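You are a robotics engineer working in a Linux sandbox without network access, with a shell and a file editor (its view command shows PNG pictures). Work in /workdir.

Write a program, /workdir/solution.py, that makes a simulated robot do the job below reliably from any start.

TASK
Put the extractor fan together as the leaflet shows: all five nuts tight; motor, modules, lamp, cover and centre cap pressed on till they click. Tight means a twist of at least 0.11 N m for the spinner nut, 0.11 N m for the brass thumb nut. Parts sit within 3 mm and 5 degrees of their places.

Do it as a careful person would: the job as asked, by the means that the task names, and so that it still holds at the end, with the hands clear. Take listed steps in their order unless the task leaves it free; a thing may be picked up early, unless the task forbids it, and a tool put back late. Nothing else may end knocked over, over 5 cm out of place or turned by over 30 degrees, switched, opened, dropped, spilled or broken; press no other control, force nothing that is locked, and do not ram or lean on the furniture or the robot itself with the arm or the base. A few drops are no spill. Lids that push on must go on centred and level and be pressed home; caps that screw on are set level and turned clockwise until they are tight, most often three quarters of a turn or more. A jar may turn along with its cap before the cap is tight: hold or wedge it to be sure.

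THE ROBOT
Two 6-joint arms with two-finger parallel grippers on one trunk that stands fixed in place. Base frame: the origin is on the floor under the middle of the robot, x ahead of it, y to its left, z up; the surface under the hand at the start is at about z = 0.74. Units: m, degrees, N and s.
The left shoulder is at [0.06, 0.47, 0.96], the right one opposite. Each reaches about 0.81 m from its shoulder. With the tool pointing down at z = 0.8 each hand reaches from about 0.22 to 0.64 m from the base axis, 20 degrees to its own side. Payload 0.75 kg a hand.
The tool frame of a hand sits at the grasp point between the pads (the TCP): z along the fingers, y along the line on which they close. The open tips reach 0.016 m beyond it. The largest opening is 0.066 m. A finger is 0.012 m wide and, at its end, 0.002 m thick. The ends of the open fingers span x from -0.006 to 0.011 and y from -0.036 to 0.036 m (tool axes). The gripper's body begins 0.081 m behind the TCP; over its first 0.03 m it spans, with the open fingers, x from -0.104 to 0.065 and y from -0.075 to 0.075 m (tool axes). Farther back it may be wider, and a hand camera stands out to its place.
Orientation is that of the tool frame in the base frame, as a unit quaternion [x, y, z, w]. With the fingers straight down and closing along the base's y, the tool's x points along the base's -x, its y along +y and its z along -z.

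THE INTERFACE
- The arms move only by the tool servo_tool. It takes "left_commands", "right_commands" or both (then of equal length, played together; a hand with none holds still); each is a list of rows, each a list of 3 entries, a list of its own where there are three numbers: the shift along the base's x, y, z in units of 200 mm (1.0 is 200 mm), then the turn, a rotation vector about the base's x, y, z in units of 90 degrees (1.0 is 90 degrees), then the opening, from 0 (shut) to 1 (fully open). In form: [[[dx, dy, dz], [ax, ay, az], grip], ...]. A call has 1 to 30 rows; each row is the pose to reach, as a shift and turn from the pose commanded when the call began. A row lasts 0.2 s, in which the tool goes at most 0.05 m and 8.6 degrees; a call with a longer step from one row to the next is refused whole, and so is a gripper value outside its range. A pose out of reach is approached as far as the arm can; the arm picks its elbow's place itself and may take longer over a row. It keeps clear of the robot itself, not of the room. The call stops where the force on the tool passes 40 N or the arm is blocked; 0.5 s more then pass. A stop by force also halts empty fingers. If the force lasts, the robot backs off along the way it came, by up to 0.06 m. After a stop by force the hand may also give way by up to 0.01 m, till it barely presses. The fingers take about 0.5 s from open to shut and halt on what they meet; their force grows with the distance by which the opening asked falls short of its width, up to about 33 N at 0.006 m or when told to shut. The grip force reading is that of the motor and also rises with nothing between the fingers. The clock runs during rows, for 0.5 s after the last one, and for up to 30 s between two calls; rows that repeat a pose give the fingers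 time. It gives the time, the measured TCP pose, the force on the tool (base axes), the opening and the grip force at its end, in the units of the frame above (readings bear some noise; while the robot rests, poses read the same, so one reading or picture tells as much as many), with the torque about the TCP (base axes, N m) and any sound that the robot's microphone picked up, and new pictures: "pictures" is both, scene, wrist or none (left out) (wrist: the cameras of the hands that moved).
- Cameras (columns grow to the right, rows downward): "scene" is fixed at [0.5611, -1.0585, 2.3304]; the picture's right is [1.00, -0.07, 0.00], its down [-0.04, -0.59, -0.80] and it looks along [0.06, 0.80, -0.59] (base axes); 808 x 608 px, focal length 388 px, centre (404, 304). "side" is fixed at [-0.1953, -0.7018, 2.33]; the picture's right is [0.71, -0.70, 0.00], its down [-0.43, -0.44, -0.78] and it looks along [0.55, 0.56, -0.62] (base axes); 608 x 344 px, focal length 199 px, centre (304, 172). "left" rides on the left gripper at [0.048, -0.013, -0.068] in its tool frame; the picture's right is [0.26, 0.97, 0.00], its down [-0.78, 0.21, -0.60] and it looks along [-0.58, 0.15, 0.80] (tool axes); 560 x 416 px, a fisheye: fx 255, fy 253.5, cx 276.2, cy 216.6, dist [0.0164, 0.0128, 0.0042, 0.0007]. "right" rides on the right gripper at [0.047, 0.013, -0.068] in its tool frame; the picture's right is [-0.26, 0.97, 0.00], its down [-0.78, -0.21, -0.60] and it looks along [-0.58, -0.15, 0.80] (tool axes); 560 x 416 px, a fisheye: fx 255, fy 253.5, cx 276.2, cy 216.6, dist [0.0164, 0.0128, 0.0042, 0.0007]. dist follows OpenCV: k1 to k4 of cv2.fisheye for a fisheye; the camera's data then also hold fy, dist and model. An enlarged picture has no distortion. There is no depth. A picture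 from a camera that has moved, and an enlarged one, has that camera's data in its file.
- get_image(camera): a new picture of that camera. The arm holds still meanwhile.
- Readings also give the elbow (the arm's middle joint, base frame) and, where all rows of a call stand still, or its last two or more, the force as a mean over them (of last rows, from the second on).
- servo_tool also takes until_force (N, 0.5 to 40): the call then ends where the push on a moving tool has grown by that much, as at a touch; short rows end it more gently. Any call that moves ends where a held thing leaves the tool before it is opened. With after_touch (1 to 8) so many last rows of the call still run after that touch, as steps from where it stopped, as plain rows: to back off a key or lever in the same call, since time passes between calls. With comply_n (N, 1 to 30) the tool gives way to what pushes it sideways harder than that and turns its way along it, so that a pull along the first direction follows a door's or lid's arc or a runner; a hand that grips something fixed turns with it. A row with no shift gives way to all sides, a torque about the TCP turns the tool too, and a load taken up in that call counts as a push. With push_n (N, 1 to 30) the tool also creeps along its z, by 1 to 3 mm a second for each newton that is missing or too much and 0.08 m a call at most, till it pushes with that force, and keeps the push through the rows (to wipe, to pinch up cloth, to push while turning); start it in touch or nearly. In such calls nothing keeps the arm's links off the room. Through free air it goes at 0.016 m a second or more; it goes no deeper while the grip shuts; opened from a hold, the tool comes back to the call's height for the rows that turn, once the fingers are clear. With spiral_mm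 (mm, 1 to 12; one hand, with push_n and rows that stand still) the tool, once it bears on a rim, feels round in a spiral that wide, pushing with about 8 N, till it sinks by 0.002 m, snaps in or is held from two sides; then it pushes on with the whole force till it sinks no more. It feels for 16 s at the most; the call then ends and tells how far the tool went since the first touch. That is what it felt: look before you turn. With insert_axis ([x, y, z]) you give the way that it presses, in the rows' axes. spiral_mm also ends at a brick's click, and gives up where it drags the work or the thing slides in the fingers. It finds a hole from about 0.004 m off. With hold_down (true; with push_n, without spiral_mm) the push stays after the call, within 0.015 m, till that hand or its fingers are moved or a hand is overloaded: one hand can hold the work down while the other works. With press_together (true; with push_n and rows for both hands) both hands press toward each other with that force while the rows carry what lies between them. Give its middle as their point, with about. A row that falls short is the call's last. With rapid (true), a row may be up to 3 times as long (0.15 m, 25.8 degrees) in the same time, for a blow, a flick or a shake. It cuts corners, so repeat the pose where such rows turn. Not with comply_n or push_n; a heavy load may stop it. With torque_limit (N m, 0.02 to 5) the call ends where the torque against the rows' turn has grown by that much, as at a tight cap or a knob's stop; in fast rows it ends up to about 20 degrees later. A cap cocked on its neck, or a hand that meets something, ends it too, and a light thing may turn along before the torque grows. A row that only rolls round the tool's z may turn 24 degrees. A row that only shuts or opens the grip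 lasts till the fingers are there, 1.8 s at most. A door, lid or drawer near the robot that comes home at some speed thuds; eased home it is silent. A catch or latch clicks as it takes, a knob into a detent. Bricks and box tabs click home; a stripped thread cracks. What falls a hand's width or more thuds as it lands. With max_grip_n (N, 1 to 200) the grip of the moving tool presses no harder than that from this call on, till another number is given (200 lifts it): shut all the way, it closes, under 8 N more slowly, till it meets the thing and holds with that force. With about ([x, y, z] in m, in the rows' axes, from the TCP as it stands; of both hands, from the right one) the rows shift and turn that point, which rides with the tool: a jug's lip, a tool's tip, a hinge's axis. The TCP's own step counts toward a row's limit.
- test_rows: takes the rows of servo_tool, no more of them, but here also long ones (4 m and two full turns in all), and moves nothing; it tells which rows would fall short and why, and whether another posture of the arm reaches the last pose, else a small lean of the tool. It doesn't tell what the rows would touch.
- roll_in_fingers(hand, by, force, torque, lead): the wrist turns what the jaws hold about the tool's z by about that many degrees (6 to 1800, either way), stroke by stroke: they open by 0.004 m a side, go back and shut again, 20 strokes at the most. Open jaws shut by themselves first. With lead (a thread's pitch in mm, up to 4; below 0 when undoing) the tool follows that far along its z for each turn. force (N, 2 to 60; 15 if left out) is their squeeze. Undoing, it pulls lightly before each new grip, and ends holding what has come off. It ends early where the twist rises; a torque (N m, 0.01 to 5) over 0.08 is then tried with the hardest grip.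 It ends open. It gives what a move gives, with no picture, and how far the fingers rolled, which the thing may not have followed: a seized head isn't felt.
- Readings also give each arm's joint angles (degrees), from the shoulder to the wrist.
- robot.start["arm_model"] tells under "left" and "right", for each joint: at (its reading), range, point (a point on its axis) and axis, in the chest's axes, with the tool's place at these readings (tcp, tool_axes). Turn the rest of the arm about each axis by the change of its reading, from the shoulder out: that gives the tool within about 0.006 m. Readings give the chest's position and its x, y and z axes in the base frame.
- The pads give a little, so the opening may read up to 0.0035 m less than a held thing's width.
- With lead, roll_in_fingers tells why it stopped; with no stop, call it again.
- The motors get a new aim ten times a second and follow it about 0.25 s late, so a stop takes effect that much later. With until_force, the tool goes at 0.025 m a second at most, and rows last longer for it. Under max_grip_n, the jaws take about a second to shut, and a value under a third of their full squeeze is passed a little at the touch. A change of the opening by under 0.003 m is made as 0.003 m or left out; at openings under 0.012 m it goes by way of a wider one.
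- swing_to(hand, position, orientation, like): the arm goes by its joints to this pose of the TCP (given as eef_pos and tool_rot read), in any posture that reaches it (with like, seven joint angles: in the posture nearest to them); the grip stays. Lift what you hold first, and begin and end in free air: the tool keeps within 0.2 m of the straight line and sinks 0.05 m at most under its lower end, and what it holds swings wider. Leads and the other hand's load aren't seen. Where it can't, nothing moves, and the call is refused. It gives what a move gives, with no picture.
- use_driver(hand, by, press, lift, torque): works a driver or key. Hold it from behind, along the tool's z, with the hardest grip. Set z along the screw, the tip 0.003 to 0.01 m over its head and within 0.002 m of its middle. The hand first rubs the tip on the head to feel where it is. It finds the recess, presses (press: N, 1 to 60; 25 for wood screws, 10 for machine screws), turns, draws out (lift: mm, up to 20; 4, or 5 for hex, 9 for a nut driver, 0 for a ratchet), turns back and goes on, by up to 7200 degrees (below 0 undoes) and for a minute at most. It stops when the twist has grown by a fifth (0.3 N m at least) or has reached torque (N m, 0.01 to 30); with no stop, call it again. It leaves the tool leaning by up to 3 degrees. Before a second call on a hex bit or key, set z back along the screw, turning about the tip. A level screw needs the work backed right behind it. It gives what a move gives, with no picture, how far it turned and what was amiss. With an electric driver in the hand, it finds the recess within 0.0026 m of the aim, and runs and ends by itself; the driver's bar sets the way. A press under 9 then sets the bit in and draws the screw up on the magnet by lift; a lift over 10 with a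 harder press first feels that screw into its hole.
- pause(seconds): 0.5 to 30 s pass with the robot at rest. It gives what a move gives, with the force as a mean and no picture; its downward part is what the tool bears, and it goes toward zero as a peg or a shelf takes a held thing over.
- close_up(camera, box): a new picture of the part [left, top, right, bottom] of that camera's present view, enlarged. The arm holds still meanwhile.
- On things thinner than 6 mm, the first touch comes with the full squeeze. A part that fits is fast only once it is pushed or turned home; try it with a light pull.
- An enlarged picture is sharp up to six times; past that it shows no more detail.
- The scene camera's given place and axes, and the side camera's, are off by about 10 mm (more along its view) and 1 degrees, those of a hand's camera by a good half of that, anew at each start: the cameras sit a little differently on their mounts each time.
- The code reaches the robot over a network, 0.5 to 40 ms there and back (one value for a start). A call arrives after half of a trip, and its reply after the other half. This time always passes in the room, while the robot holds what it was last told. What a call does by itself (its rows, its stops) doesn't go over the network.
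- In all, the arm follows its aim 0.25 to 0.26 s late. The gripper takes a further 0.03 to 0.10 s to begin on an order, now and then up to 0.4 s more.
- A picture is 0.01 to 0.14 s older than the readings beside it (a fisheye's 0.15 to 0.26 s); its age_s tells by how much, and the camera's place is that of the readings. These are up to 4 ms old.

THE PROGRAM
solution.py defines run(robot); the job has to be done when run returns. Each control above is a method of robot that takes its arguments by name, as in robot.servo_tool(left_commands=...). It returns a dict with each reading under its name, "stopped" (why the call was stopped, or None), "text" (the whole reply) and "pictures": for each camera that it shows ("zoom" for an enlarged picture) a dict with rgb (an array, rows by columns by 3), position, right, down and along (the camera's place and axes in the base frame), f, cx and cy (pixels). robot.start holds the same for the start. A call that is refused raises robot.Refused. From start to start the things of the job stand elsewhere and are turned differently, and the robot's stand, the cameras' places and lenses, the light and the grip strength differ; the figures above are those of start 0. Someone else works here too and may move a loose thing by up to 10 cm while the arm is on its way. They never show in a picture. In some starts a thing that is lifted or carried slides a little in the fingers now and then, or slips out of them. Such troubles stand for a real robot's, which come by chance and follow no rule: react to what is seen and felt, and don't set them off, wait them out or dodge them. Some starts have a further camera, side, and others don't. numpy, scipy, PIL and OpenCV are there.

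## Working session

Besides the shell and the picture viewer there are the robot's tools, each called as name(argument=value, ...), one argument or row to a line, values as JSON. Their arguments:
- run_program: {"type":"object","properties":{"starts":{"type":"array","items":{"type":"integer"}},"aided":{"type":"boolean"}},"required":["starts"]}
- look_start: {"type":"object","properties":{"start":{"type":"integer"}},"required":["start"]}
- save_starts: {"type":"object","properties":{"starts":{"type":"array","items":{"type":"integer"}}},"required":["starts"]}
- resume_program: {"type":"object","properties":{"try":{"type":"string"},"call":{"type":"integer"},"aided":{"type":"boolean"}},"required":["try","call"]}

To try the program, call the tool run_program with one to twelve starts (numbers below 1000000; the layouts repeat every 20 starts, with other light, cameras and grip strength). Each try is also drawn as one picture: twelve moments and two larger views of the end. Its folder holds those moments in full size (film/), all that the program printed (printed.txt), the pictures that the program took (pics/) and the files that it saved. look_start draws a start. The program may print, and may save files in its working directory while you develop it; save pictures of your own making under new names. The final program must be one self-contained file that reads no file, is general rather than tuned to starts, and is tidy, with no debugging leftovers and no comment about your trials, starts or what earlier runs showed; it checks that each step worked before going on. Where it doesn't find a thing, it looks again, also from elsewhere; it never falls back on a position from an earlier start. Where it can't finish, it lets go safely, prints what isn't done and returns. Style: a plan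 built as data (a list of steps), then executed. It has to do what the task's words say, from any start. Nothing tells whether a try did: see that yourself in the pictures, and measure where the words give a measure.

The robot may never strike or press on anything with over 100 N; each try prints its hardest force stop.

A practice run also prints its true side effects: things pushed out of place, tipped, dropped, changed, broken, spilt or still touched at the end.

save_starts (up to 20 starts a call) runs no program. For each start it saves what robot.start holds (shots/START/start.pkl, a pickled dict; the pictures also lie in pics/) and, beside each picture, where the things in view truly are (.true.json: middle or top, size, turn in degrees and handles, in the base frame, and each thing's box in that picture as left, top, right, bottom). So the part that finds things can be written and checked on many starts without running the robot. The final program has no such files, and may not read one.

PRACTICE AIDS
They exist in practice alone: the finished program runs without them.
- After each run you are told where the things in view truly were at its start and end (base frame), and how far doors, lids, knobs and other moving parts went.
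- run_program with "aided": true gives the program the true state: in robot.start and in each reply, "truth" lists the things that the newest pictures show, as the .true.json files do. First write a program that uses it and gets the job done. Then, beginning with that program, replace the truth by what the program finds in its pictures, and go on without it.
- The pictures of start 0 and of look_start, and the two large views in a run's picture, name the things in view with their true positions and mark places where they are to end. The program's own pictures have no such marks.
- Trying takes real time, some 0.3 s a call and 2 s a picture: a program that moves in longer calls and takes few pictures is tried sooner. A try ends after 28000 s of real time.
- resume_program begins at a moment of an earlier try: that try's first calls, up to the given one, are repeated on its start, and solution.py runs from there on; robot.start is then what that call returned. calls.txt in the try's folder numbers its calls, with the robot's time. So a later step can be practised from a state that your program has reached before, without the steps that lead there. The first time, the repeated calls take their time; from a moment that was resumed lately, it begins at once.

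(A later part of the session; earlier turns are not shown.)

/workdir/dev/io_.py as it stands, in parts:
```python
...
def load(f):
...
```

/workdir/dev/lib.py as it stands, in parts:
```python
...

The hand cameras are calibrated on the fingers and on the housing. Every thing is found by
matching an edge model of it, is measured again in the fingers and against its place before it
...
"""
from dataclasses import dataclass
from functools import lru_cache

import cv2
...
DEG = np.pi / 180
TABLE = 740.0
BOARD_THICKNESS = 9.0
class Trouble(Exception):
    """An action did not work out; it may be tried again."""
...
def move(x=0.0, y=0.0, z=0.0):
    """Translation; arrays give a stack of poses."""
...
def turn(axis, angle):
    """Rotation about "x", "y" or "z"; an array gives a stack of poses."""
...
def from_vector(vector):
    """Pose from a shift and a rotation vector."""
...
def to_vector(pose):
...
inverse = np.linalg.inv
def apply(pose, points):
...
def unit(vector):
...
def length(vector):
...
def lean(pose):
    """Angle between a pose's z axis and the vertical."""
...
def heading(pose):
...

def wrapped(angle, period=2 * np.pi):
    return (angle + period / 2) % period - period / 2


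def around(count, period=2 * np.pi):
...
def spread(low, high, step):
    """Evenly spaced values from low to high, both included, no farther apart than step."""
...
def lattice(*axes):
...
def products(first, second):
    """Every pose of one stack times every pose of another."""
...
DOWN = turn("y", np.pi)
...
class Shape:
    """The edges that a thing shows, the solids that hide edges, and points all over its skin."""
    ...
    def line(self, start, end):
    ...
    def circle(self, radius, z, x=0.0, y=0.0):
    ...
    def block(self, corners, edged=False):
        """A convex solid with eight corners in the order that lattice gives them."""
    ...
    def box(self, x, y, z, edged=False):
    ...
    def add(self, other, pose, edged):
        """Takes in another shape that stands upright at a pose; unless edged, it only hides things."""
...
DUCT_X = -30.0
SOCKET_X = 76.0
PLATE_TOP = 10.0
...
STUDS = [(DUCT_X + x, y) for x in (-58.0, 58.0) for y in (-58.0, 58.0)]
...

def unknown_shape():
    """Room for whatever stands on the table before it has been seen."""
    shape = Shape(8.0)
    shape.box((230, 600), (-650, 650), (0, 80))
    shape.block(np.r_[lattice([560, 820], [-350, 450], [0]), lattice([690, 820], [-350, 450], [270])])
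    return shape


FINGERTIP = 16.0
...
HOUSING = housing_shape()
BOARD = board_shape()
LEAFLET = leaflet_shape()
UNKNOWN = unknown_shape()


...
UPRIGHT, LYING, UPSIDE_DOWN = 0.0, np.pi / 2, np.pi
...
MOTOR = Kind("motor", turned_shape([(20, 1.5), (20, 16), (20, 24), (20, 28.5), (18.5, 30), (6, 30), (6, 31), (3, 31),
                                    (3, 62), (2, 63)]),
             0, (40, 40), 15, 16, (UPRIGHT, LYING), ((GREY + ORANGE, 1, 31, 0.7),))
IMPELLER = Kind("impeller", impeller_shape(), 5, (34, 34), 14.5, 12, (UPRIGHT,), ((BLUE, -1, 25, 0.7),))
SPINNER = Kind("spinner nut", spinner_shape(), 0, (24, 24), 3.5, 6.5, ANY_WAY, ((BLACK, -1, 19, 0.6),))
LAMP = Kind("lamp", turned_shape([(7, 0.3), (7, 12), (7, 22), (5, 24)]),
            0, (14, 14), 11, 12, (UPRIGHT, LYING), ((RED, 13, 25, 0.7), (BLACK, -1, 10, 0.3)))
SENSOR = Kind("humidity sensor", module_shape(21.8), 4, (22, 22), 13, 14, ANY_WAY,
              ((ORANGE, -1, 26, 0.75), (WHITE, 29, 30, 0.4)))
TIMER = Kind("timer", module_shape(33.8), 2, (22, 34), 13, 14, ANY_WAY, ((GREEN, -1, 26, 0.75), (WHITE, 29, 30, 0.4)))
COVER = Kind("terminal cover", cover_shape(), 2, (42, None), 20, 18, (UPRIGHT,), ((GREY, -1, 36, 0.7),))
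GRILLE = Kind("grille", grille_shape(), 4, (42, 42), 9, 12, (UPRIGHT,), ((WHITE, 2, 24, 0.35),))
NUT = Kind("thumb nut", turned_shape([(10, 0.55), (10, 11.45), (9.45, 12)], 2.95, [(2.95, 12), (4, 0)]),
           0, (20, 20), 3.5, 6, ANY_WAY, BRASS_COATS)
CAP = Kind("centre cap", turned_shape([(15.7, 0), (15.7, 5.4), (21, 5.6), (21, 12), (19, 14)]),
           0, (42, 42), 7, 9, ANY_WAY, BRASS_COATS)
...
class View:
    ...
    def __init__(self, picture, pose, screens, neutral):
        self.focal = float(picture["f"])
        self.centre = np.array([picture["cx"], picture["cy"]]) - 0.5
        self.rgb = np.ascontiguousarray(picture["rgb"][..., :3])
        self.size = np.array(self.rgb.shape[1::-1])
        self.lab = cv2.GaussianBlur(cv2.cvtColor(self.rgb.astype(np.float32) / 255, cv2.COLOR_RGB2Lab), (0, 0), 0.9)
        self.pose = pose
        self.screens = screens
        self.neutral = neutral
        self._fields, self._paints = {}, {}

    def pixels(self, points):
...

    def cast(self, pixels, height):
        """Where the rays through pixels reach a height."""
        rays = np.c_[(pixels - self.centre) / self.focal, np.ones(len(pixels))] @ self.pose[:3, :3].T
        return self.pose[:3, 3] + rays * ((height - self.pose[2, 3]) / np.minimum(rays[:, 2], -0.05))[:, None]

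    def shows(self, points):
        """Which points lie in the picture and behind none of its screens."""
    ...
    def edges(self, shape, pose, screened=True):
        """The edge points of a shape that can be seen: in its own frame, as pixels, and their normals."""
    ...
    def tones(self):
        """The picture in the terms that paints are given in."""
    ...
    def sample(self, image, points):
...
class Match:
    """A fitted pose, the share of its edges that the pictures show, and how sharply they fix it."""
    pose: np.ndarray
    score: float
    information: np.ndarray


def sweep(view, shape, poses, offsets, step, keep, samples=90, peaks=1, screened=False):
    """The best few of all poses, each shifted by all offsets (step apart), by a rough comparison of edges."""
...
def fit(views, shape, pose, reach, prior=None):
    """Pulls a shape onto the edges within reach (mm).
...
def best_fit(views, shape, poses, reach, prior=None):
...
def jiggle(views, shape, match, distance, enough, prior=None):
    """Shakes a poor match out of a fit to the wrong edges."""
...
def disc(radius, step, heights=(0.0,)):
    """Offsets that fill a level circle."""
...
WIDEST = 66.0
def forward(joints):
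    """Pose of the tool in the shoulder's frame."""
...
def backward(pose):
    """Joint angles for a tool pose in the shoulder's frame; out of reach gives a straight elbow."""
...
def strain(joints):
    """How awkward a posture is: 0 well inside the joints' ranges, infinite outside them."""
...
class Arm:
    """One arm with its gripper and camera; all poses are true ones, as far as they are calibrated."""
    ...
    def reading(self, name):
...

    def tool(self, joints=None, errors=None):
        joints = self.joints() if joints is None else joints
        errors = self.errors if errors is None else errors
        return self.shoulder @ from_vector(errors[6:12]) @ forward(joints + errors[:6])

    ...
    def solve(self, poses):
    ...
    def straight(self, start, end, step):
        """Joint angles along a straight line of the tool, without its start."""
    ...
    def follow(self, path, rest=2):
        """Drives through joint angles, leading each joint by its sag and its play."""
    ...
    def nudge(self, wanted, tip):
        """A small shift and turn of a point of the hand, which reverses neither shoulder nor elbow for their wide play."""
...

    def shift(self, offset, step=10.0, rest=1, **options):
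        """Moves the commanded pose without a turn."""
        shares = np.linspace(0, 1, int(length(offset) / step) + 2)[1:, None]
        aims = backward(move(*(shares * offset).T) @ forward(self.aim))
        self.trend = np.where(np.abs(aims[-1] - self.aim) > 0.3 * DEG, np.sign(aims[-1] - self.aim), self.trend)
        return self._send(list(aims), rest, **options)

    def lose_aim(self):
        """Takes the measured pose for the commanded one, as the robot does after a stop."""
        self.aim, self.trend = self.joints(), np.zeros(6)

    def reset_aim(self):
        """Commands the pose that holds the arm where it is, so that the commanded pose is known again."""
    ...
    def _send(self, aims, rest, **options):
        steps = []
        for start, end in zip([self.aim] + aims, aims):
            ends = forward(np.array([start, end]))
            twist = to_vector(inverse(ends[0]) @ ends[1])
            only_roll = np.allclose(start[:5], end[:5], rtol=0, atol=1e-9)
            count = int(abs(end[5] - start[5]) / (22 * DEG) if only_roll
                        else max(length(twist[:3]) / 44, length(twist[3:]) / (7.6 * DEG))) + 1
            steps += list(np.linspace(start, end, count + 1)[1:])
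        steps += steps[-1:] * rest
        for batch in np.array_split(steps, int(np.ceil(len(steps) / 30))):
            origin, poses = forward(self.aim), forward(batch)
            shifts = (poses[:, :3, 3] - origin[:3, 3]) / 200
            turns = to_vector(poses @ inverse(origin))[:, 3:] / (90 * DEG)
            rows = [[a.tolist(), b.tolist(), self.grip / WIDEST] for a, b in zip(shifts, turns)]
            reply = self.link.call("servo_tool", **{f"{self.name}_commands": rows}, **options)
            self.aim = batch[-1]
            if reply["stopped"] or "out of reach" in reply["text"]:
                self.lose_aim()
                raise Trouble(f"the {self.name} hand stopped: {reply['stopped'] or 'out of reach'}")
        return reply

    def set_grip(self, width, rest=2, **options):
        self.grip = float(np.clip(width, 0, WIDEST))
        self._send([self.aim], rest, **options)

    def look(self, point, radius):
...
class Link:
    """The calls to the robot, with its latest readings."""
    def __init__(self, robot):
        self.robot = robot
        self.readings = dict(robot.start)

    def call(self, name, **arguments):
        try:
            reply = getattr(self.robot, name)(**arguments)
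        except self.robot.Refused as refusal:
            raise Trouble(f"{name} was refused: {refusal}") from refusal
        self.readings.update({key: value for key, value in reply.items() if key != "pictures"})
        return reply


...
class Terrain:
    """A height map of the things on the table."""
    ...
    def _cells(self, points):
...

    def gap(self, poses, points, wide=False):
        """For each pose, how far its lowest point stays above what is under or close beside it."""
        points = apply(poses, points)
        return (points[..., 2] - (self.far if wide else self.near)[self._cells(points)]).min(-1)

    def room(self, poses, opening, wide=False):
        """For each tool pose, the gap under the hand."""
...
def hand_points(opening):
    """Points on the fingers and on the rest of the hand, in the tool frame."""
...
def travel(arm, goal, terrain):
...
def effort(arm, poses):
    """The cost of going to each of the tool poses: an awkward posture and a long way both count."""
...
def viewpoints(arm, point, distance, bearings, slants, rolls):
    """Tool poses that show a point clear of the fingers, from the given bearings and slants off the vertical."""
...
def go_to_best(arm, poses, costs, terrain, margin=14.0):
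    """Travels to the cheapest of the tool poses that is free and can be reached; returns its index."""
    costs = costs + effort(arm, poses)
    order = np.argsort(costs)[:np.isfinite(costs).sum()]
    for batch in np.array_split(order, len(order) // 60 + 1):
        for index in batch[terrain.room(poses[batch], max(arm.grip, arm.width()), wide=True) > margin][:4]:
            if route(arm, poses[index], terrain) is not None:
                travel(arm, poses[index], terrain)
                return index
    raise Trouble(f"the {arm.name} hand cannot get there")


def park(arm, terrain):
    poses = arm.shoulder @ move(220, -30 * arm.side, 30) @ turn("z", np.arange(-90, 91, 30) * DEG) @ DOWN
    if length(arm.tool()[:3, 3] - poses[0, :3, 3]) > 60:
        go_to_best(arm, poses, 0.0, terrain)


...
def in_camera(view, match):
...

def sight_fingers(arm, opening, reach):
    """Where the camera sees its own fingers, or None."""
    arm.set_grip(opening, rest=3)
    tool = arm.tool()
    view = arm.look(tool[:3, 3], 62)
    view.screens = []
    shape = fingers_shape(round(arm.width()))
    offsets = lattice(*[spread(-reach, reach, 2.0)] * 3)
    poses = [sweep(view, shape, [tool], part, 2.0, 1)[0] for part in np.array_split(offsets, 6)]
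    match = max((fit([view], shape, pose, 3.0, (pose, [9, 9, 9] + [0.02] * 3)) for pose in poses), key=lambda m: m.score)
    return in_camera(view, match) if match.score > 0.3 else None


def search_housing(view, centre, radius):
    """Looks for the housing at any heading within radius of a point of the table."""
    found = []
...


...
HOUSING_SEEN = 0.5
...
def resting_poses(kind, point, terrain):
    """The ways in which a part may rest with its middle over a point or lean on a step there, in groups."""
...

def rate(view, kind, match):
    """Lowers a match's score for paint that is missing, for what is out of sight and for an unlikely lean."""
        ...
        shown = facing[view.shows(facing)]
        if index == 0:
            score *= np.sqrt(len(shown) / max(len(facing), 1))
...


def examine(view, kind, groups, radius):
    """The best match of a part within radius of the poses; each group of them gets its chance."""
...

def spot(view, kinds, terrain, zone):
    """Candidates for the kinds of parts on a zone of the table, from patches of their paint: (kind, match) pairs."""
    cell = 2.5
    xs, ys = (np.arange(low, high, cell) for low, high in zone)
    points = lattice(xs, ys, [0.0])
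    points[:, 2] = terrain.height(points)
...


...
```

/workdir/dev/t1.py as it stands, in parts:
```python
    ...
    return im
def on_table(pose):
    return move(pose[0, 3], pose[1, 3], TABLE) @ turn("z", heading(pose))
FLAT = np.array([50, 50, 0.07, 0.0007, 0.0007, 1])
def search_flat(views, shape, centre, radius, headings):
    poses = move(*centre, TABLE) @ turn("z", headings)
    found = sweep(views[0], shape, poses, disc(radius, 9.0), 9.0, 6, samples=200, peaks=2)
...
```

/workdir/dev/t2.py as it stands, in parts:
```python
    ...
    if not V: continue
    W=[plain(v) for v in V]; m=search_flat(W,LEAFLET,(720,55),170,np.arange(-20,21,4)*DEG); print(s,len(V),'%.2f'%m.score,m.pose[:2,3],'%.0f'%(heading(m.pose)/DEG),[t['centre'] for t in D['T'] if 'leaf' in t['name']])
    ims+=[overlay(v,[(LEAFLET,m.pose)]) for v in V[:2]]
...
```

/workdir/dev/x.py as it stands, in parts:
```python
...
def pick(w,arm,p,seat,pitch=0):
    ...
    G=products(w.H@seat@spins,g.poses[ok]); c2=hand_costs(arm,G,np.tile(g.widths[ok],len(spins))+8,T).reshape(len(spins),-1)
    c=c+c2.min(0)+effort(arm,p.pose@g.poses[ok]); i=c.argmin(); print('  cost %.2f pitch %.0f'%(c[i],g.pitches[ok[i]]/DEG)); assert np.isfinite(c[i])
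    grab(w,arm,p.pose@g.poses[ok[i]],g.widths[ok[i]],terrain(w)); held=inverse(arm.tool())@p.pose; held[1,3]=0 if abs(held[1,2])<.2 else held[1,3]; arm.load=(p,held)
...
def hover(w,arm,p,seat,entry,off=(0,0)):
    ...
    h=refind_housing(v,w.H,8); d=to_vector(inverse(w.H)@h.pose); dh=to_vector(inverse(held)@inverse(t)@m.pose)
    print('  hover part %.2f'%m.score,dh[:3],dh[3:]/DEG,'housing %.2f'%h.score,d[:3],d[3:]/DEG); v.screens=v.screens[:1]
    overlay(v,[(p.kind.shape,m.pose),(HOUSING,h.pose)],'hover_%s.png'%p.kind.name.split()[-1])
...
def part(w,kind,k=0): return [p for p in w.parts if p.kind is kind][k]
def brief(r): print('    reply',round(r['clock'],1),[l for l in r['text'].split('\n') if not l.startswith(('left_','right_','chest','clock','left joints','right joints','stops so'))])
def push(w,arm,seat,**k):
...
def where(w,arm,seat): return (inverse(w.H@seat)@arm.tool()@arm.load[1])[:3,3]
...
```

```bash
cd /workdir; cat dev/e10.py | cut -c1-420; echo; cat dev/e18.py dev/e17.py dev/e16.py | cut -c1-420; cat runs/039_start0/printed.txt | cut -c1-170 | tail -25
```

```text
def run(robot):
    w=setup(robot); L,R=w.arms; seen=set()
    for f in('scene','side','left','right'):
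      J=json.load(open('/workdir/shots/0/pics/000_%s.true.json'%f))
      for t in J if isinstance(J,list) else J['things']:
        key=(t['name'],tuple(t['centre']))
        if key in seen: continue
        seen.add(key); P=w.off@move(*1000*np.array(t['centre']))@turn('z',t['yaw']*DEG)
        if t['name'] in NAMES: k=NAMES[t['name']]; w.parts.append(Part(k,P@move(z=-k.height/2)))
        elif 'board' in t['name']: P[2,3]=TABLE; w.boards.append(P)
    print(len(w.parts),len(w.boards)); T=terrain(w); park(L,T); park(R,T)
    G=move(21.65,0,49)@products(turn('z',np.array([90,-90])*DEG),turn('y',np.array([-20,-10,0,10,20])*DEG))@DOWN@inverse(PAD)
    goal=move(345,0,TABLE)@turn('z',-62*DEG)@move(30,0); c=hand_costs(R,w.H@G,20,Terrain([]))+hand_costs(R,goal@G,20,Terrain([]))+lean(DOWN@G); G=G[c.argmin()]
    grab(w,R,w.H@G,7,T); glide(R,move(z=20)@R.tool()); R.follow(np.linspace(R.joints(),R.solve(move(z=20)@goal@G),16)); glide(R,move(z=-2)@goal@G,5); R.set_grip(22); glide(R,move(z=50)@R.tool()); R.set_grip(66)
    v=R.look(goal[:3,3],110); m=refind_housing(v,goal,15); w.H=m.pose; print('H %.2f'%m.score,w.H[:3,3],heading(w.H)/DEG); park(R,terrain(w))
    p=part(w,MOTOR); seat=move(DUCT_X,0,10); close_look(w,L,p); seat=seat@pick(w,L,p,seat); goal=hover(w,L,p,seat,9.7); save(w,'motor_hover')
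    r=still(L,3,push_n=25,spiral_mm=4); print(r['text']); rel(w,L,seat,'pushed'); tr(w,['fan motor'])

def run(robot):
    w=setup(robot,'038_start0/nut_hover'); L,R=w.arms; p,held=L.load; seat=move(*STUDS[1],68); seat=seat@turn('z',heading(inverse(w.H@seat)@L.tool()@held)); goal=w.H@seat@inverse(held)
    lower(w,L,seat,2.,11); strokes(w,L,seat,goal); rel(w,L,seat,'snug'); tr(w,['brass thumb nut']); print(L.joints()[5]/DEG)
    L.reset_aim(); L.set_grip(28); spin(L,-100); L.set_grip(0); L.shift(np.array([0,0,-16.])); save(w,'nut_snug')
    for k in range(14):
        L._send([L.aim+np.r_[0,0,0,0,0,5*DEG]],1); r=w.link.call('get_image',camera='scene'); t=max((t for t in r['truth'] if 'nut' in t['name']),key=lambda t:t['centre'][2]); h=[t for t in r['truth'] if 'housing' in t['name']][0]
        print(k,'%.1f %.2f'%(L.joints()[5]/DEG,(L.aim[5]-L.joints()[5])/DEG),L.reading('moment')[2],L.link.readings.pop('heard',None),t['yaw'],h['yaw'])
def run(robot):
    w=setup(robot,'037_start0/grille'); L,R=w.arms
    p=[q for q in w.parts if q.kind is NUT and q.pose[1,3]>250][0]; seat=move(*STUDS[1],68); close_look(w,L,p); pick(w,L,p,seat)
    seat=seat@turn('z',heading(inverse(w.H@seat)@rolled(L,w.H@seat@inverse(L.load[1]),-160*DEG)@L.load[1]))
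    goal=hover(w,L,p,seat,11); save(w,'nut_hover'); lower(w,L,seat,2.,11); inhand(w,L,seat,'nut_on'); strokes(w,L,seat,goal); rel(w,L,seat,'snug'); save(w,'nut_snug'); tr(w,['brass thumb nut'])
def run(robot):
    w=setup(robot,'035_start0/sp_done'); L,R=w.arms
    for kind,y in((LAMP,-58),(SENSOR,-8),(TIMER,42),(COVER,20)):
        p=part(w,kind); seat=move(SOCKET_X,y,10); close_look(w,R,p); seat=seat@pick(w,R,p,seat); goal=hover(w,R,p,seat,7.7,clear=45*(kind is COVER)); save(w,kind.name.split()[-1]+'_hover')
        insert(w,R,seat,7.7); release(w,R,p,seat); check(w,R,p)
    tr(w,['pilot lamp','humidity sensor','timer module','terminal cover']); park(R,terrain(w)); seek_housing(w,L); save(w,'mods')
    p=part(w,GRILLE); seat=move(DUCT_X,0,64); close_look(w,L,p); seat=seat@pick(w,L,p,seat); goal=hover(w,L,p,seat,15); save(w,'grille_hover')
    insert(w,L,seat,15,False); release(w,L,p,seat); check(w,L,p); tr(w,['fan grille']); save(w,'grille')
   stroke 0 [-0.2   0.81  7.8 ] F 7.4 lean 0.8 regrip [-0.29  0.44  1.13] w 18.6
   stroke 1 [-1.78  1.34  4.51] F 10.9 lean 0.6 regrip [-0.2  -0.32 -0.25] w 18.6
   stroke 2 [-1.83  0.89  2.9 ] F 4.8 lean 1.0 regrip [-0.34  0.92 -1.35] w 18.6
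   stroke 3 [-2.01  1.54  2.8 ] F 4.3 lean 0.9 regrip [ 0.53 -0.1  -0.19] w 18.6
   stroke 4 [-1.68  0.79  1.52] F 5.6 lean 0.7 regrip [ 0.78  0.27 -0.26] w 18.6
   stroke 5 [-1.56  1.09  0.22] F 5.3 lean 0.7 regrip [ 1.12 -0.01 -0.27] w 19.2
     the left hand stopped: stopped in row 15 (left hand): the torque grew by the amount asked; the commanded pose is now the measured one M [-0.17, -0.13, -0.04] snap
   snug [-3.29  1.29 -0.83] lean 1.4 F [1.3, -0.9, 1.0] w 18.4
   truth [('housing', [0.38, -0.02, 0.779], -61.0, 0), ('umb nut', [0.388, 0.085, 0.815], -142.0, 0), ('umb nut', [0.468, 0.169, 0.75], 173.0, 90), ('umb nut', [0.531, -0
126.57247907679631
SAVED nut_snug call 399
0 -95.3 0.16 0.03 None -138.0 -62.0
1 -90.4 0.31 0.06 None -142.0 -62.0
2 -85.5 0.36 0.04 None -147.0 -62.0
3 -80.4 0.28 0.11 None -152.0 -62.0
4 -76.0 0.88 0.21 None -156.0 -62.0
5 -71.2 1.09 0.23 None -161.0 -62.0
6 -66.0 0.88 0.23 None -166.0 -62.0
7 -61.3 1.17 0.24 None -170.0 -62.0
8 -56.3 1.15 0.26 None -175.0 -62.0
9 -51.1 1.02 0.27 None -179.0 -62.0
10 -46.7 1.60 0.36 None 177.0 -63.0
11 -41.3 1.21 0.25 None 172.0 -63.0
12 -36.1 1.01 0.25 None 167.0 -63.0
13 -31.2 1.13 0.25 None 162.0 -63.0
```

```bash
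cd /workdir; python3 - <<'E'
def sub(p,*pairs):
    p='/workdir/src/'+p; s=open(p).read()
    for a,b in pairs:
        assert a in s,(p,a); s=s.replace(a,b)
    open(p,'w').write(s)
sub('s1_geometry.py',('from dataclasses import dataclass\nfrom functools import lru_cache\n','from copy import copy\nfrom dataclasses import dataclass\nfrom functools import lru_cache\nfrom itertools import permutations\n'),
 ('''def wrapped(''','''def on_table(pose):
    return move(pose[0, 3], pose[1, 3], TABLE) @ turn("z", heading(pose))


def wrapped('''))
sub('s2_models.py',('''def unknown_shape():
    """Room for whatever stands on the table before it has been seen."""
    shape = Shape(8.0)
    shape.box((230, 600), (-650, 650), (0, 80))
    shape.block(np.r_[lattice([560, 820], [-350, 450], [0]), lattice([690, 820], [-350, 450], [270])])
    return shape
''','''def room_shape(foot, top):
    """Room that is left for things that have not been seen yet."""
    shape = Shape(8.0)
    shape.block(np.r_[lattice(*foot), lattice(*top)])
    return shape
'''),('''UNKNOWN = unknown_shape()
''','''ROOM_FOR_PARTS = room_shape(([230, 640], [-650, 650], [0]), ([230, 640], [-650, 650], [80]))
ROOM_FOR_LEAFLET = room_shape(([560, 820], [-400, 450], [0]), ([690, 820], [-400, 450], [270]))

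'''))
sub('s3_vision.py',('''        self.lab = cv2.GaussianBlur(cv2.cvtColor(self.rgb.astype(np.float32) / 255, cv2.COLOR_RGB2Lab), (0, 0), 0.9)
        self.pose = pose
''','''        self.pose = pose
'''),('''        self._fields, self._paints = {}, {}
''','''        self._develop(self.rgb)

    def _develop(self, rgb):
        self.lab = cv2.GaussianBlur(cv2.cvtColor(rgb.astype(np.float32) / 255, cv2.COLOR_RGB2Lab), (0, 0), 0.9)
        self._fields, self._paints = {}, {}

    def without_print(self):
        """The same view with small dark marks wiped out."""
        view = copy(self)
        view._develop(cv2.medianBlur(cv2.morphologyEx(self.rgb, cv2.MORPH_CLOSE, np.ones((9, 9))), 9))
        return view
'''),('''    def cast(self, pixels, height):
        """Where the rays through pixels reach a height."""
        rays = np.c_[(pixels - self.centre) / self.focal, np.ones(len(pixels))] @ self.pose[:3, :3].T
        return self.pose[:3, 3] + rays * ((height - self.pose[2, 3]) / np.minimum(rays[:, 2], -0.05))[:, None]

''',''))
sub('s4_arm.py',('''    def tool(self, joints''','''    def push(self):
        """The upward force on the tool, with the joints' friction in it."""
        return self.reading("wrist_force")[2]

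    def tool(self, joints'''),
('''    def lose_aim(self):
        """Takes the measured pose for the commanded one, as the robot does after a stop."""
        self.aim, self.trend = self.joints(), np.zeros(6)

''','''    def rest_at(self, joints, opening):
        """Commands joint angles with no lead for the play, so that the hand neither pushes nor pulls there."""
        self.grip, self.trend = min(opening, WIDEST), np.zeros(6)
        self._send([joints + self.sag], 1)

    def roll(self, angle, step=None, torque=None):
        """Turns the last joint to an angle; tells whether it met the torque on the way."""
        rolls = spread(self.aim[5], angle, step)[1:] if step else [angle]
        options = {"torque_limit": torque} if torque else {}
        try:
            self._send([np.r_[self.aim[:5], roll] for roll in rolls], 0, **options)
        except Trouble as trouble:
            if "torque" not in str(trouble):
                raise
            return True
        return False

    def feel_round(self, force, radius):
        """Pushes down and feels round in a spiral for the way in."""
        row = [[0, 0, 0], [0, 0, 0], self.grip / WIDEST]
        self.link.call("servo_tool", **{f"{self.name}_commands": [row] * 3}, push_n=force, spiral_mm=radius,
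                       insert_axis=[0, 0, -1])
        self.reset_aim()

'''),('''                self.lose_aim()
                raise''','''                self.reset_aim()
                raise'''),('''    def set_grip(self, width, rest=2, **options):
        self.grip = float(np.clip(width, 0, WIDEST))
        self._send([self.aim], rest, **options)
''','''    def set_grip(self, width, rest=2):
        self.grip = float(np.clip(width, 0, WIDEST))
        self._send([self.aim], rest)
'''),('''    def shift(self, offset, step=10.0, rest=1, **options):
        """Moves the commanded pose without a turn."""
        shares = np.linspace(0, 1, int(length(offset) / step) + 2)[1:, None]
        aims = backward(move(*(shares * offset).T) @ forward(self.aim))
        self.trend = np.where(np.abs(aims[-1] - self.aim) > 0.3 * DEG, np.sign(aims[-1] - self.aim), self.trend)
        return self._send(list(aims), rest, **options)
''','''    def bear_down(self, depth, rest=1):
        """Lowers the commanded pose."""
        aim = backward(move(z=-depth) @ forward(self.aim))
        self.trend = np.where(np.abs(aim - self.aim) > 0.3 * DEG, np.sign(aim - self.aim), self.trend)
        self._send([aim], rest)
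'''),('''or 'out of reach'}")
        return reply
''','''or 'out of reach'}")
'''),('''        self.readings = dict(robot.start)
''','''        self.readings = dict(robot.start)
        self.clicks = 0
'''),('''if key != "pictures"})
''','''if key != "pictures"})
        self.clicks += any(sound in str(reply.get("heard")) for sound in ("snap", "click"))
'''))
s=open('/workdir/src/s5_motion.py').read(); a=s.index('def search_housing')
s=s[:a]+'''HOUSING_SEEN = 0.48
FLAT = np.array([50, 50, 0.07, 0.0007, 0.0007, 1])


def search_housing(view, shape, centre, radius):
    """Looks for the housing at any heading within radius of a point of the table."""
    found = []
    for x, y, _ in disc(radius, 90.0):
        poses = move(centre[0] + x, centre[1] + y, TABLE) @ turn("z", around(45))
        found += sweep(view, shape, poses, disc(66, 6.0), 6.0, 2, samples=150)
    rough = sorted((fit([view], shape, pose, 8.0) for pose in found), key=lambda match: -match.score)
    poses = [match.pose @ turn("z", angle) for match in rough[:2] for angle in (0, -0.05, 0.05)]
    poses += [rough[0].pose @ move(DUCT_X) @ turn("z", angle) @ move(-DUCT_X) for angle in around(4)[1:]]
    return best_fit([view], shape, poses, 8.0)


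def refind_housing(view, shape, pose, radius, prior=None):
    """Fits the housing where it is expected, then within radius of there."""
    match = fit([view], shape, pose, 4.0, prior)
    if match.score < HOUSING_SEEN + 0.05:
        poses = pose @ turn("z", np.arange(-8, 9, 2) * DEG)
        found = sweep(view, shape, poses, disc(radius, 2.5, (-6, 0, 6)), 2.5, 4, 200, screened=True)
        match = max(match, best_fit([view], shape, found, 5.0, prior), key=lambda found: found.score)
    return jiggle([view], shape, match, 3.5, HOUSING_SEEN, prior)


def search_flat(view, shape, centre, radius, headings):
    """Looks for a large thing that stands flat on the table."""
    poses = move(centre[0], centre[1], TABLE) @ turn("z", headings)
    found = sweep(view, shape, poses, disc(radius, 9.0), 9.0, 6, samples=200, peaks=2)
    return max((fit([view], shape, pose, 14.0, (pose, FLAT)) for pose in found), key=lambda match: match.score)


'''
s=s.replace('''def park(arm, terrain):''','''def go_to_view(arm, terrain, point, distance, bearing=0.0, slant=20.0, roll=None):
    """Takes the camera to a distance from a point, near a bearing off the shoulder's, a slant and a roll (degrees)."""
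    home = np.arctan2(*(arm.shoulder[:3, 3] - point)[1::-1])
    bearings, slants = np.arange(-45, 46, 15), np.arange(-15, 31, 5)
    rolls = np.arange(-180, 180, 30) if roll is None else roll + np.arange(-45, 46, 15)
    poses = viewpoints(arm, point, distance, home + (bearing + bearings) * DEG, (slant + slants) * DEG,
                       home + np.pi + rolls * DEG)
    costs = np.square(lattice(bearings, slants, 0 * rolls if roll is None else rolls - roll) / [30, 15, 40]).sum(1)
    go_to_best(arm, poses, costs, terrain)


def park(arm, terrain):''').replace('''can be reached; returns its index."""''','''can be reached."""''').replace('''                travel(arm, poses[index], terrain)
                return index
''','''                return travel(arm, poses[index], terrain)
''').replace('''    def gap(self, poses''','''    def level_spots(self, points, radius):
        """Which points have nothing but level table or mat within radius."""
        kernel = cv2.getStructuringElement(cv2.MORPH_ELLIPSE, (int(2 * radius / self.CELL) | 1,) * 2)
        high, low = (filter_(self.heights, kernel)[self._cells(points)] for filter_ in (cv2.dilate, cv2.erode))
        return (high - low < 1.5) & (high < TABLE + BOARD_THICKNESS + 0.6)

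    def gap(self, poses''')
open('/workdir/src/s5_motion.py','w').write(s)
sub('s5b_find.py',('''def rate(''','''def tidied(kind, pose):
    """A measured pose with a slight lean taken out and, for a round part, with its x axis level."""
    axis = pose[:3, 2]
    rest = min(kind.rests, key=lambda rest: abs(lean(pose) - rest))
    tidy = from_vector(np.r_[0, 0, 0, unit([-axis[1], axis[0], 0]) * (rest - lean(pose))])
    if abs(lean(pose) - rest) < min(6 * DEG, 1.5 / kind.radius):
        pose = move(*kind.middle(pose)) @ tidy @ move(*-kind.middle(pose)) @ pose
    if not kind.symmetry:
        across = pose[2, :2] if length(pose[2, :2]) > 1e-3 else pose[1, :2]
        pose = pose @ turn("z", np.arctan2(-across[0], across[1]))
    return pose


def rate('''),('''def spot(view, kinds, terrain, zone):
    """Candidates for the kinds of parts on a zone of the table, from patches of their paint: (kind, match) pairs."""
    cell = 2.5
    xs, ys = (np.arange(low, high, cell) for low, high in zone)
''','''def spot(view, kinds, terrain, zone):
    """Candidates for the kinds of parts in a zone (x and y range), from patches of their paint: (kind, match) pairs."""
    cell = 2.5
    xs, ys = (np.arange(low, high, cell) for low, high in zone)
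'''))
E
cat > src/s6_bench.py <<'E'
# ------------------------------------------------------------------------------------- bench

@dataclass(eq=False)
class Part:
    kind: Kind
    pose: np.ndarray = None     # where it was last seen or held
    lost: bool = True
    seat: np.ndarray = None     # its pose in the housing's frame once it has been let go there


PART_SURE, PART_SEEN = 0.56, 0.36
CALIBRATION_VIEWS = ((260, 0, 25, 0), (230, 50, 35, -50), (230, -50, 35, 60), (200, 0, 12, 100), (300, 0, 45, -20),
                     (220, 0, 15, -100))


class Bench:
    """The table as the robot knows it, and the looking that keeps this up to date."""

    def __init__(self, robot, kinds):
        self.link = Link(robot)
        self.arms = [Arm(self.link, name) for name in ("left", "right")]
        self.housing = None
        self.leaflet = (ROOM_FOR_LEAFLET, move(z=TABLE))
        self.boards = {}
        self.parts = [Part(kind) for kind in kinds]
        self.decoys = []        # kinds and places at which a close look found nothing

    def holder(self, part):
        return next((arm for arm in self.arms if arm.load and arm.load[0] is part), None)

    def loose(self):
        return [part for part in self.parts if not part.lost and part.seat is None and not self.holder(part)]

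    def front(self):
        """The x up to which the table is known to reach."""
        return min(pose[0, 3] for pose in self.boards.values()) - 170

    def assembly(self, without=None):
        """The shape of the housing with what has been put on it."""
        shape = Shape(HOUSING.spacing)
        shape.add(HOUSING, np.eye(4), edged=True)
        for part in self.parts:
            if part.seat is not None and part is not without:
                shape.add(part.kind.shape, part.seat, edged=part.kind in (GRILLE, COVER))
        return shape

    def things(self, without=None):
        """Shapes and poses of what stands on the table, without a part or the HOUSING."""
        things = [self.leaflet] + [(BOARD, on_table(pose)) for pose in self.boards.values()]
        things += [(part.kind.shape, part.pose) for part in self.loose() if part is not without]
        if self.housing is not None and without is not HOUSING:
            things.append((self.assembly(without), on_table(self.housing)))
        return things

    def terrain(self, without=None):
        return Terrain(self.things(without))

    def high_terrain(self):
        """The terrain with room for things that may be anywhere."""
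        return Terrain(self.things() + [(ROOM_FOR_PARTS, move(z=TABLE))])

    def use(self, arm):
        """Gets the other arm out of the way."""
        park(self.arms[arm is self.arms[0]], self.high_terrain())
        return arm

    def nearest_arm(self, point):
        return min(self.arms, key=lambda arm: length(arm.shoulder[:3, 3] - point))

    def look(self, arm, point, radius, without=None):
        """A view in which the known things, but for one, count as blocking the sight."""
        view = arm.look(point, radius)
        view.screens += [(shape, pose) for shape, pose in self.things(without)
                         if shape not in (BOARD, ROOM_FOR_LEAFLET) and length(pose[:3, 3] - point) < radius + 260]
        if arm.load and arm.load[0] is not without:
            view.screens.append((arm.load[0].kind.shape, arm.tool() @ arm.load[1]))
        return view

    def calibrate(self, side):
        """Measures an arm's errors on its fingers and on the housing; the second arm takes on the first one's frame."""
        arm, terrain = self.use(self.arms[side]), self.high_terrain()
        fingers = {}
        for bearing, aside in ((0, 0), (25, 70), (-25, -70), (0, 0)):
            centre = np.array([440, aside, TABLE]) if self.housing is None else self.housing[:3, 3]
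            go_to_view(arm, terrain, centre + [0, 0, 30], 400, bearing, 20, 0)
            for opening in (24, WIDEST):
                sight = fingers.get(opening) or sight_fingers(arm, opening, 5 if fingers else 16)
                if sight:
                    fingers[opening] = sight
                    calibrate(arm, list(fingers.values()), [])
            arm.set_grip(WIDEST, rest=0)
            sights = self._sight_housing(arm, terrain, centre, list(fingers.values())) if fingers else []
            if len(sights) < 5:
                continue
            housing, misfits = calibrate(arm, list(fingers.values()), sights)
            if (misfits > 25).sum() > 1:
                continue
            if self.housing is not None:
                gap = inverse(self.housing) @ housing
                if length(gap[:3, 3]) < 40 and abs(heading(gap)) < 4 * DEG:
                    housing, _ = calibrate(arm, list(fingers.values()), sights, self.housing)
            self.housing = housing
            return
        raise Trouble("the housing was not seen well enough")

    @staticmethod
    def _sight_housing(arm, terrain, centre, fingers):
        """Matches the housing from several sides, calibrating along the way."""
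        view = arm.look(centre + [0, 0, 30], 250)
        match = search_housing(view, HOUSING, centre, 130)
        if match.score < HOUSING_SEEN - 0.08:
            return []
        sights = [(arm.joints(), in_camera(view, match))]
        for place in CALIBRATION_VIEWS:
            housing, _ = calibrate(arm, fingers, sights)
            go_to_view(arm, terrain, housing[:3, 3] + [0, 0, 30], *place)
            view = arm.look(housing[:3, 3] + [0, 0, 30], 135)
            match = refind_housing(view, HOUSING, housing, 25)
            if match.score < HOUSING_SEEN:
                match = search_housing(view, HOUSING, housing[:3, 3], 95)
            if match.score > HOUSING_SEEN:
                sights.append((arm.joints(), in_camera(view, match)))
        return sights

    def find_leaflet(self):
        """Finds the leaflet's stand; failing that, room is left for it all along the back of the table."""
        arm = self.use(self.arms[0])
        point = np.array([700, self.housing[1, 3] + 30, TABLE + 100])
        for bearing, roll in ((-45, 45), (-60, 0), (-30, -30)):
            go_to_view(arm, self.high_terrain(), point, 440, bearing, 50, roll)
            view = arm.look(point, 320).without_print()
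            match = search_flat(view, LEAFLET, point + [30, 0, 0], 190, np.arange(-20, 21, 4) * DEG)
            if match.score > 0.4:
                self.leaflet = (LEAFLET, on_table(match.pose))
                return

    def find_board(self, side):
        """Finds the board on an arm's side, and takes its mat as the camera's measure of colour."""
        arm = self.use(self.arms[side])
        point = np.array([420, 0.8 * self.housing[1, 3] + 330 * arm.side, TABLE + BOARD_THICKNESS])
        for bearing, slant in ((0, 10), (40, 25), (-40, 25), (90, 15)):
            go_to_view(arm, self.high_terrain(), point, 400, bearing, slant)
            view = arm.look(point, 300)
            match = search_flat(view, BOARD, point, 160, around(45, np.pi))
            if match.score > 0.33:
                self.boards[side] = match.pose
                mat = apply(match.pose, lattice(spread(-120, 120, 8), spread(-120, 120, 8), [BOARD_THICKNESS]))
                arm.neutral = arm.neutral + np.median(view.sample(view.tones(), mat[view.shows(mat)]), axis=0)
                return
        raise Trouble(f"the {arm.name} board was not found")

    def find_housing(self, arm):
        """Measures the housing again from some way off, wherever it is by now."""
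        self.use(arm)
        shape, centre = self.assembly(), self.housing[:3, 3] + [0, 0, 30]
        for distance, bearing, radius in ((240, 0, 150), (330, 35, 240), (330, -35, 240), (420, 0, 320)):
            go_to_view(arm, self.high_terrain(), centre, distance, bearing, 25)
            view = self.look(arm, centre, radius, without=HOUSING)
            match = refind_housing(view, shape, self.housing, 25, (on_table(self.housing), FLAT))
            if match.score < HOUSING_SEEN:
                match = search_housing(view, shape, centre, radius - 55)
            if match.score > HOUSING_SEEN - 0.04:
                self.housing = match.pose
                return
        raise Trouble("the housing was not found again")

    def find_parts(self):
        """Looks at one stretch of the table after another until the lost parts are found."""
        wanted = [part for part in self.parts if part.lost]
        xs, ys = np.arange(self.front() - 10, 670, 10.0), np.arange(-680, 681, 10.0)
        points = lattice(xs, ys, [TABLE + 15])
        interest = self._interest(points, wanted).astype(np.float32)
        ground, terrain = self.terrain(), self.high_terrain()
        candidates, scores, arm = [], {}, None
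        for count in range(22):
            worth = cv2.GaussianBlur(interest.reshape(len(xs), len(ys)), (0, 0), 5, borderType=cv2.BORDER_CONSTANT).ravel()
            point = points[(worth * (np.where(points[:, 1] * arm.side > 0, 1, 0.2) if arm else 1)).argmax()]
            arm = self.use(self.nearest_arm(point))
            arm.grip = WIDEST
            go_to_view(arm, terrain, point, 280, (0, 40, -40)[count % 3] * (count > 7 or len(wanted) < 3), 18)
            view = self.look(arm, point, 155)
            kinds = {part.kind for part in wanted if scores.get(part, 0) < PART_SURE + 0.1}
            zone = ((max(xs[0], point[0] - 230), point[0] + 230), (point[1] - 230, point[1] + 230))
            candidates += spot(view, sorted(kinds, key=lambda kind: kind.name), ground, zone)
            shown = view.shows(points).reshape(len(xs), len(ys)).astype(np.uint8)
            interest *= 1 - 0.9 * cv2.erode(shown, np.ones((5, 5))).ravel()
            interest *= 1 - 0.5 * np.exp(-np.square(length(points - point) / 50))
            scores = self._assign(wanted, candidates)
            if min(scores.values()) > max(PART_SURE - 0.02 * max(count - 3 - len(wanted) // 2, 0), PART_SEEN):
                break
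        for part in wanted:
            part.lost = scores[part] < PART_SEEN

    def _interest(self, points, wanted):
        """How likely it is that a wanted part lies at each point."""
        interest = np.full(len(points), 0.01)
        for part in wanted:
            if part.pose is not None:
                interest += np.exp(-0.5 * np.square(length(points[:, :2] - part.pose[:2, 3]) / 75))
        for board in self.boards.values():
            beyond = (np.abs(apply(inverse(board), points)[:, :2]) - [135, 150]).max(1)
            interest += np.clip((75 - beyond) / 40, 0, 1) * (1 if any(part.pose is None for part in wanted) else 0.03)
        return interest

    def _assign(self, wanted, candidates):
        """Gives each wanted part the best candidate that overlaps nothing surer; returns the scores."""
        def worth(entry):
            kind, middle = entry[0], entry[0].middle(entry[1].pose)
            on_housing = (np.abs(inverse(self.housing) @ np.r_[middle, 1])[:2] < [108, 80]).all()
            misled = sum(other is kind and length(middle - place) < 15 for other, place in self.decoys)
            return entry[1].score * (0.75 if on_housing else 1) * 0.75 ** misled

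        taken = [(part.kind, part.pose) for part in self.loose()]
        scores = dict.fromkeys(wanted, 0.0)
        for kind, match in sorted(candidates, key=worth, reverse=True):
            part = next((part for part in wanted if part.kind is kind and not scores[part]), None)
            apart = all(length((kind.middle(match.pose) - other.middle(pose))[:2]) > 0.85 * (kind.core + other.core)
                        for other, pose in taken)
            if part and apart and worth((kind, match)) >= PART_SEEN:
                scores[part], part.pose = worth((kind, match)), tidied(kind, match.pose)
                taken.append((kind, match.pose))
        return scores

    def measure_loose(self, arm, part):
        """Measures a loose part from close by; it is lost if it is not there."""
        kind, middle = part.kind, part.kind.middle(part.pose)
        view = self.look(arm, middle, kind.radius + 24, without=part)
        match = examine(view, kind, [part.pose[None]] + resting_poses(kind, middle, self.terrain(part)), 15)
        if match.score < PART_SEEN:
            part.lost = True
            self.decoys.append((kind, middle))
        else:
            part.pose = tidied(kind, match.pose)

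    def measure_held(self, arm):
        """Measures the part in the fingers, and the housing under it; tells whether the housing was where expected."""
        part, held = arm.load
        kind, tool = part.kind, arm.tool()
        view = self.look(arm, (tool @ held)[:3, 3], max(65, kind.radius + 15), without=HOUSING)
        view.screens.pop()
        poses = tool @ PAD @ turn("y", np.arange(-14, 15, 7) * DEG) @ inverse(PAD) @ held
        offsets = lattice(spread(-8, 8, 0.8), [-0.8, 0, 0.8], spread(-8, 8, 0.8)) @ tool[:3, :3].T
        found = sweep(view, kind.shape, poses, offsets, 0.8, 8, peaks=3, screened=True)
        matches = [fit([view], kind.shape, pose, 1.5, (pose, [2, 2, 2, 0.03, 0.03, 0.05])) for pose in [tool @ held] + found]
        match = max(matches, key=lambda match: match.score + 0.03 * (match is matches[0]))
        if match.score > 0.3:
            arm.load = (part, inverse(tool) @ match.pose)
        view.screens.append((kind.shape, tool @ arm.load[1]))
        return self._measure_housing(view, None)

    def _measure_housing(self, view, without):
        match = refind_housing(view, self.assembly(without), self.housing, 12, (on_table(self.housing), FLAT))
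        if match.score > HOUSING_SEEN - 0.08:
            self.housing = match.pose
        return match.score > HOUSING_SEEN - 0.08

    def measure_seated(self, arm, part, reach):
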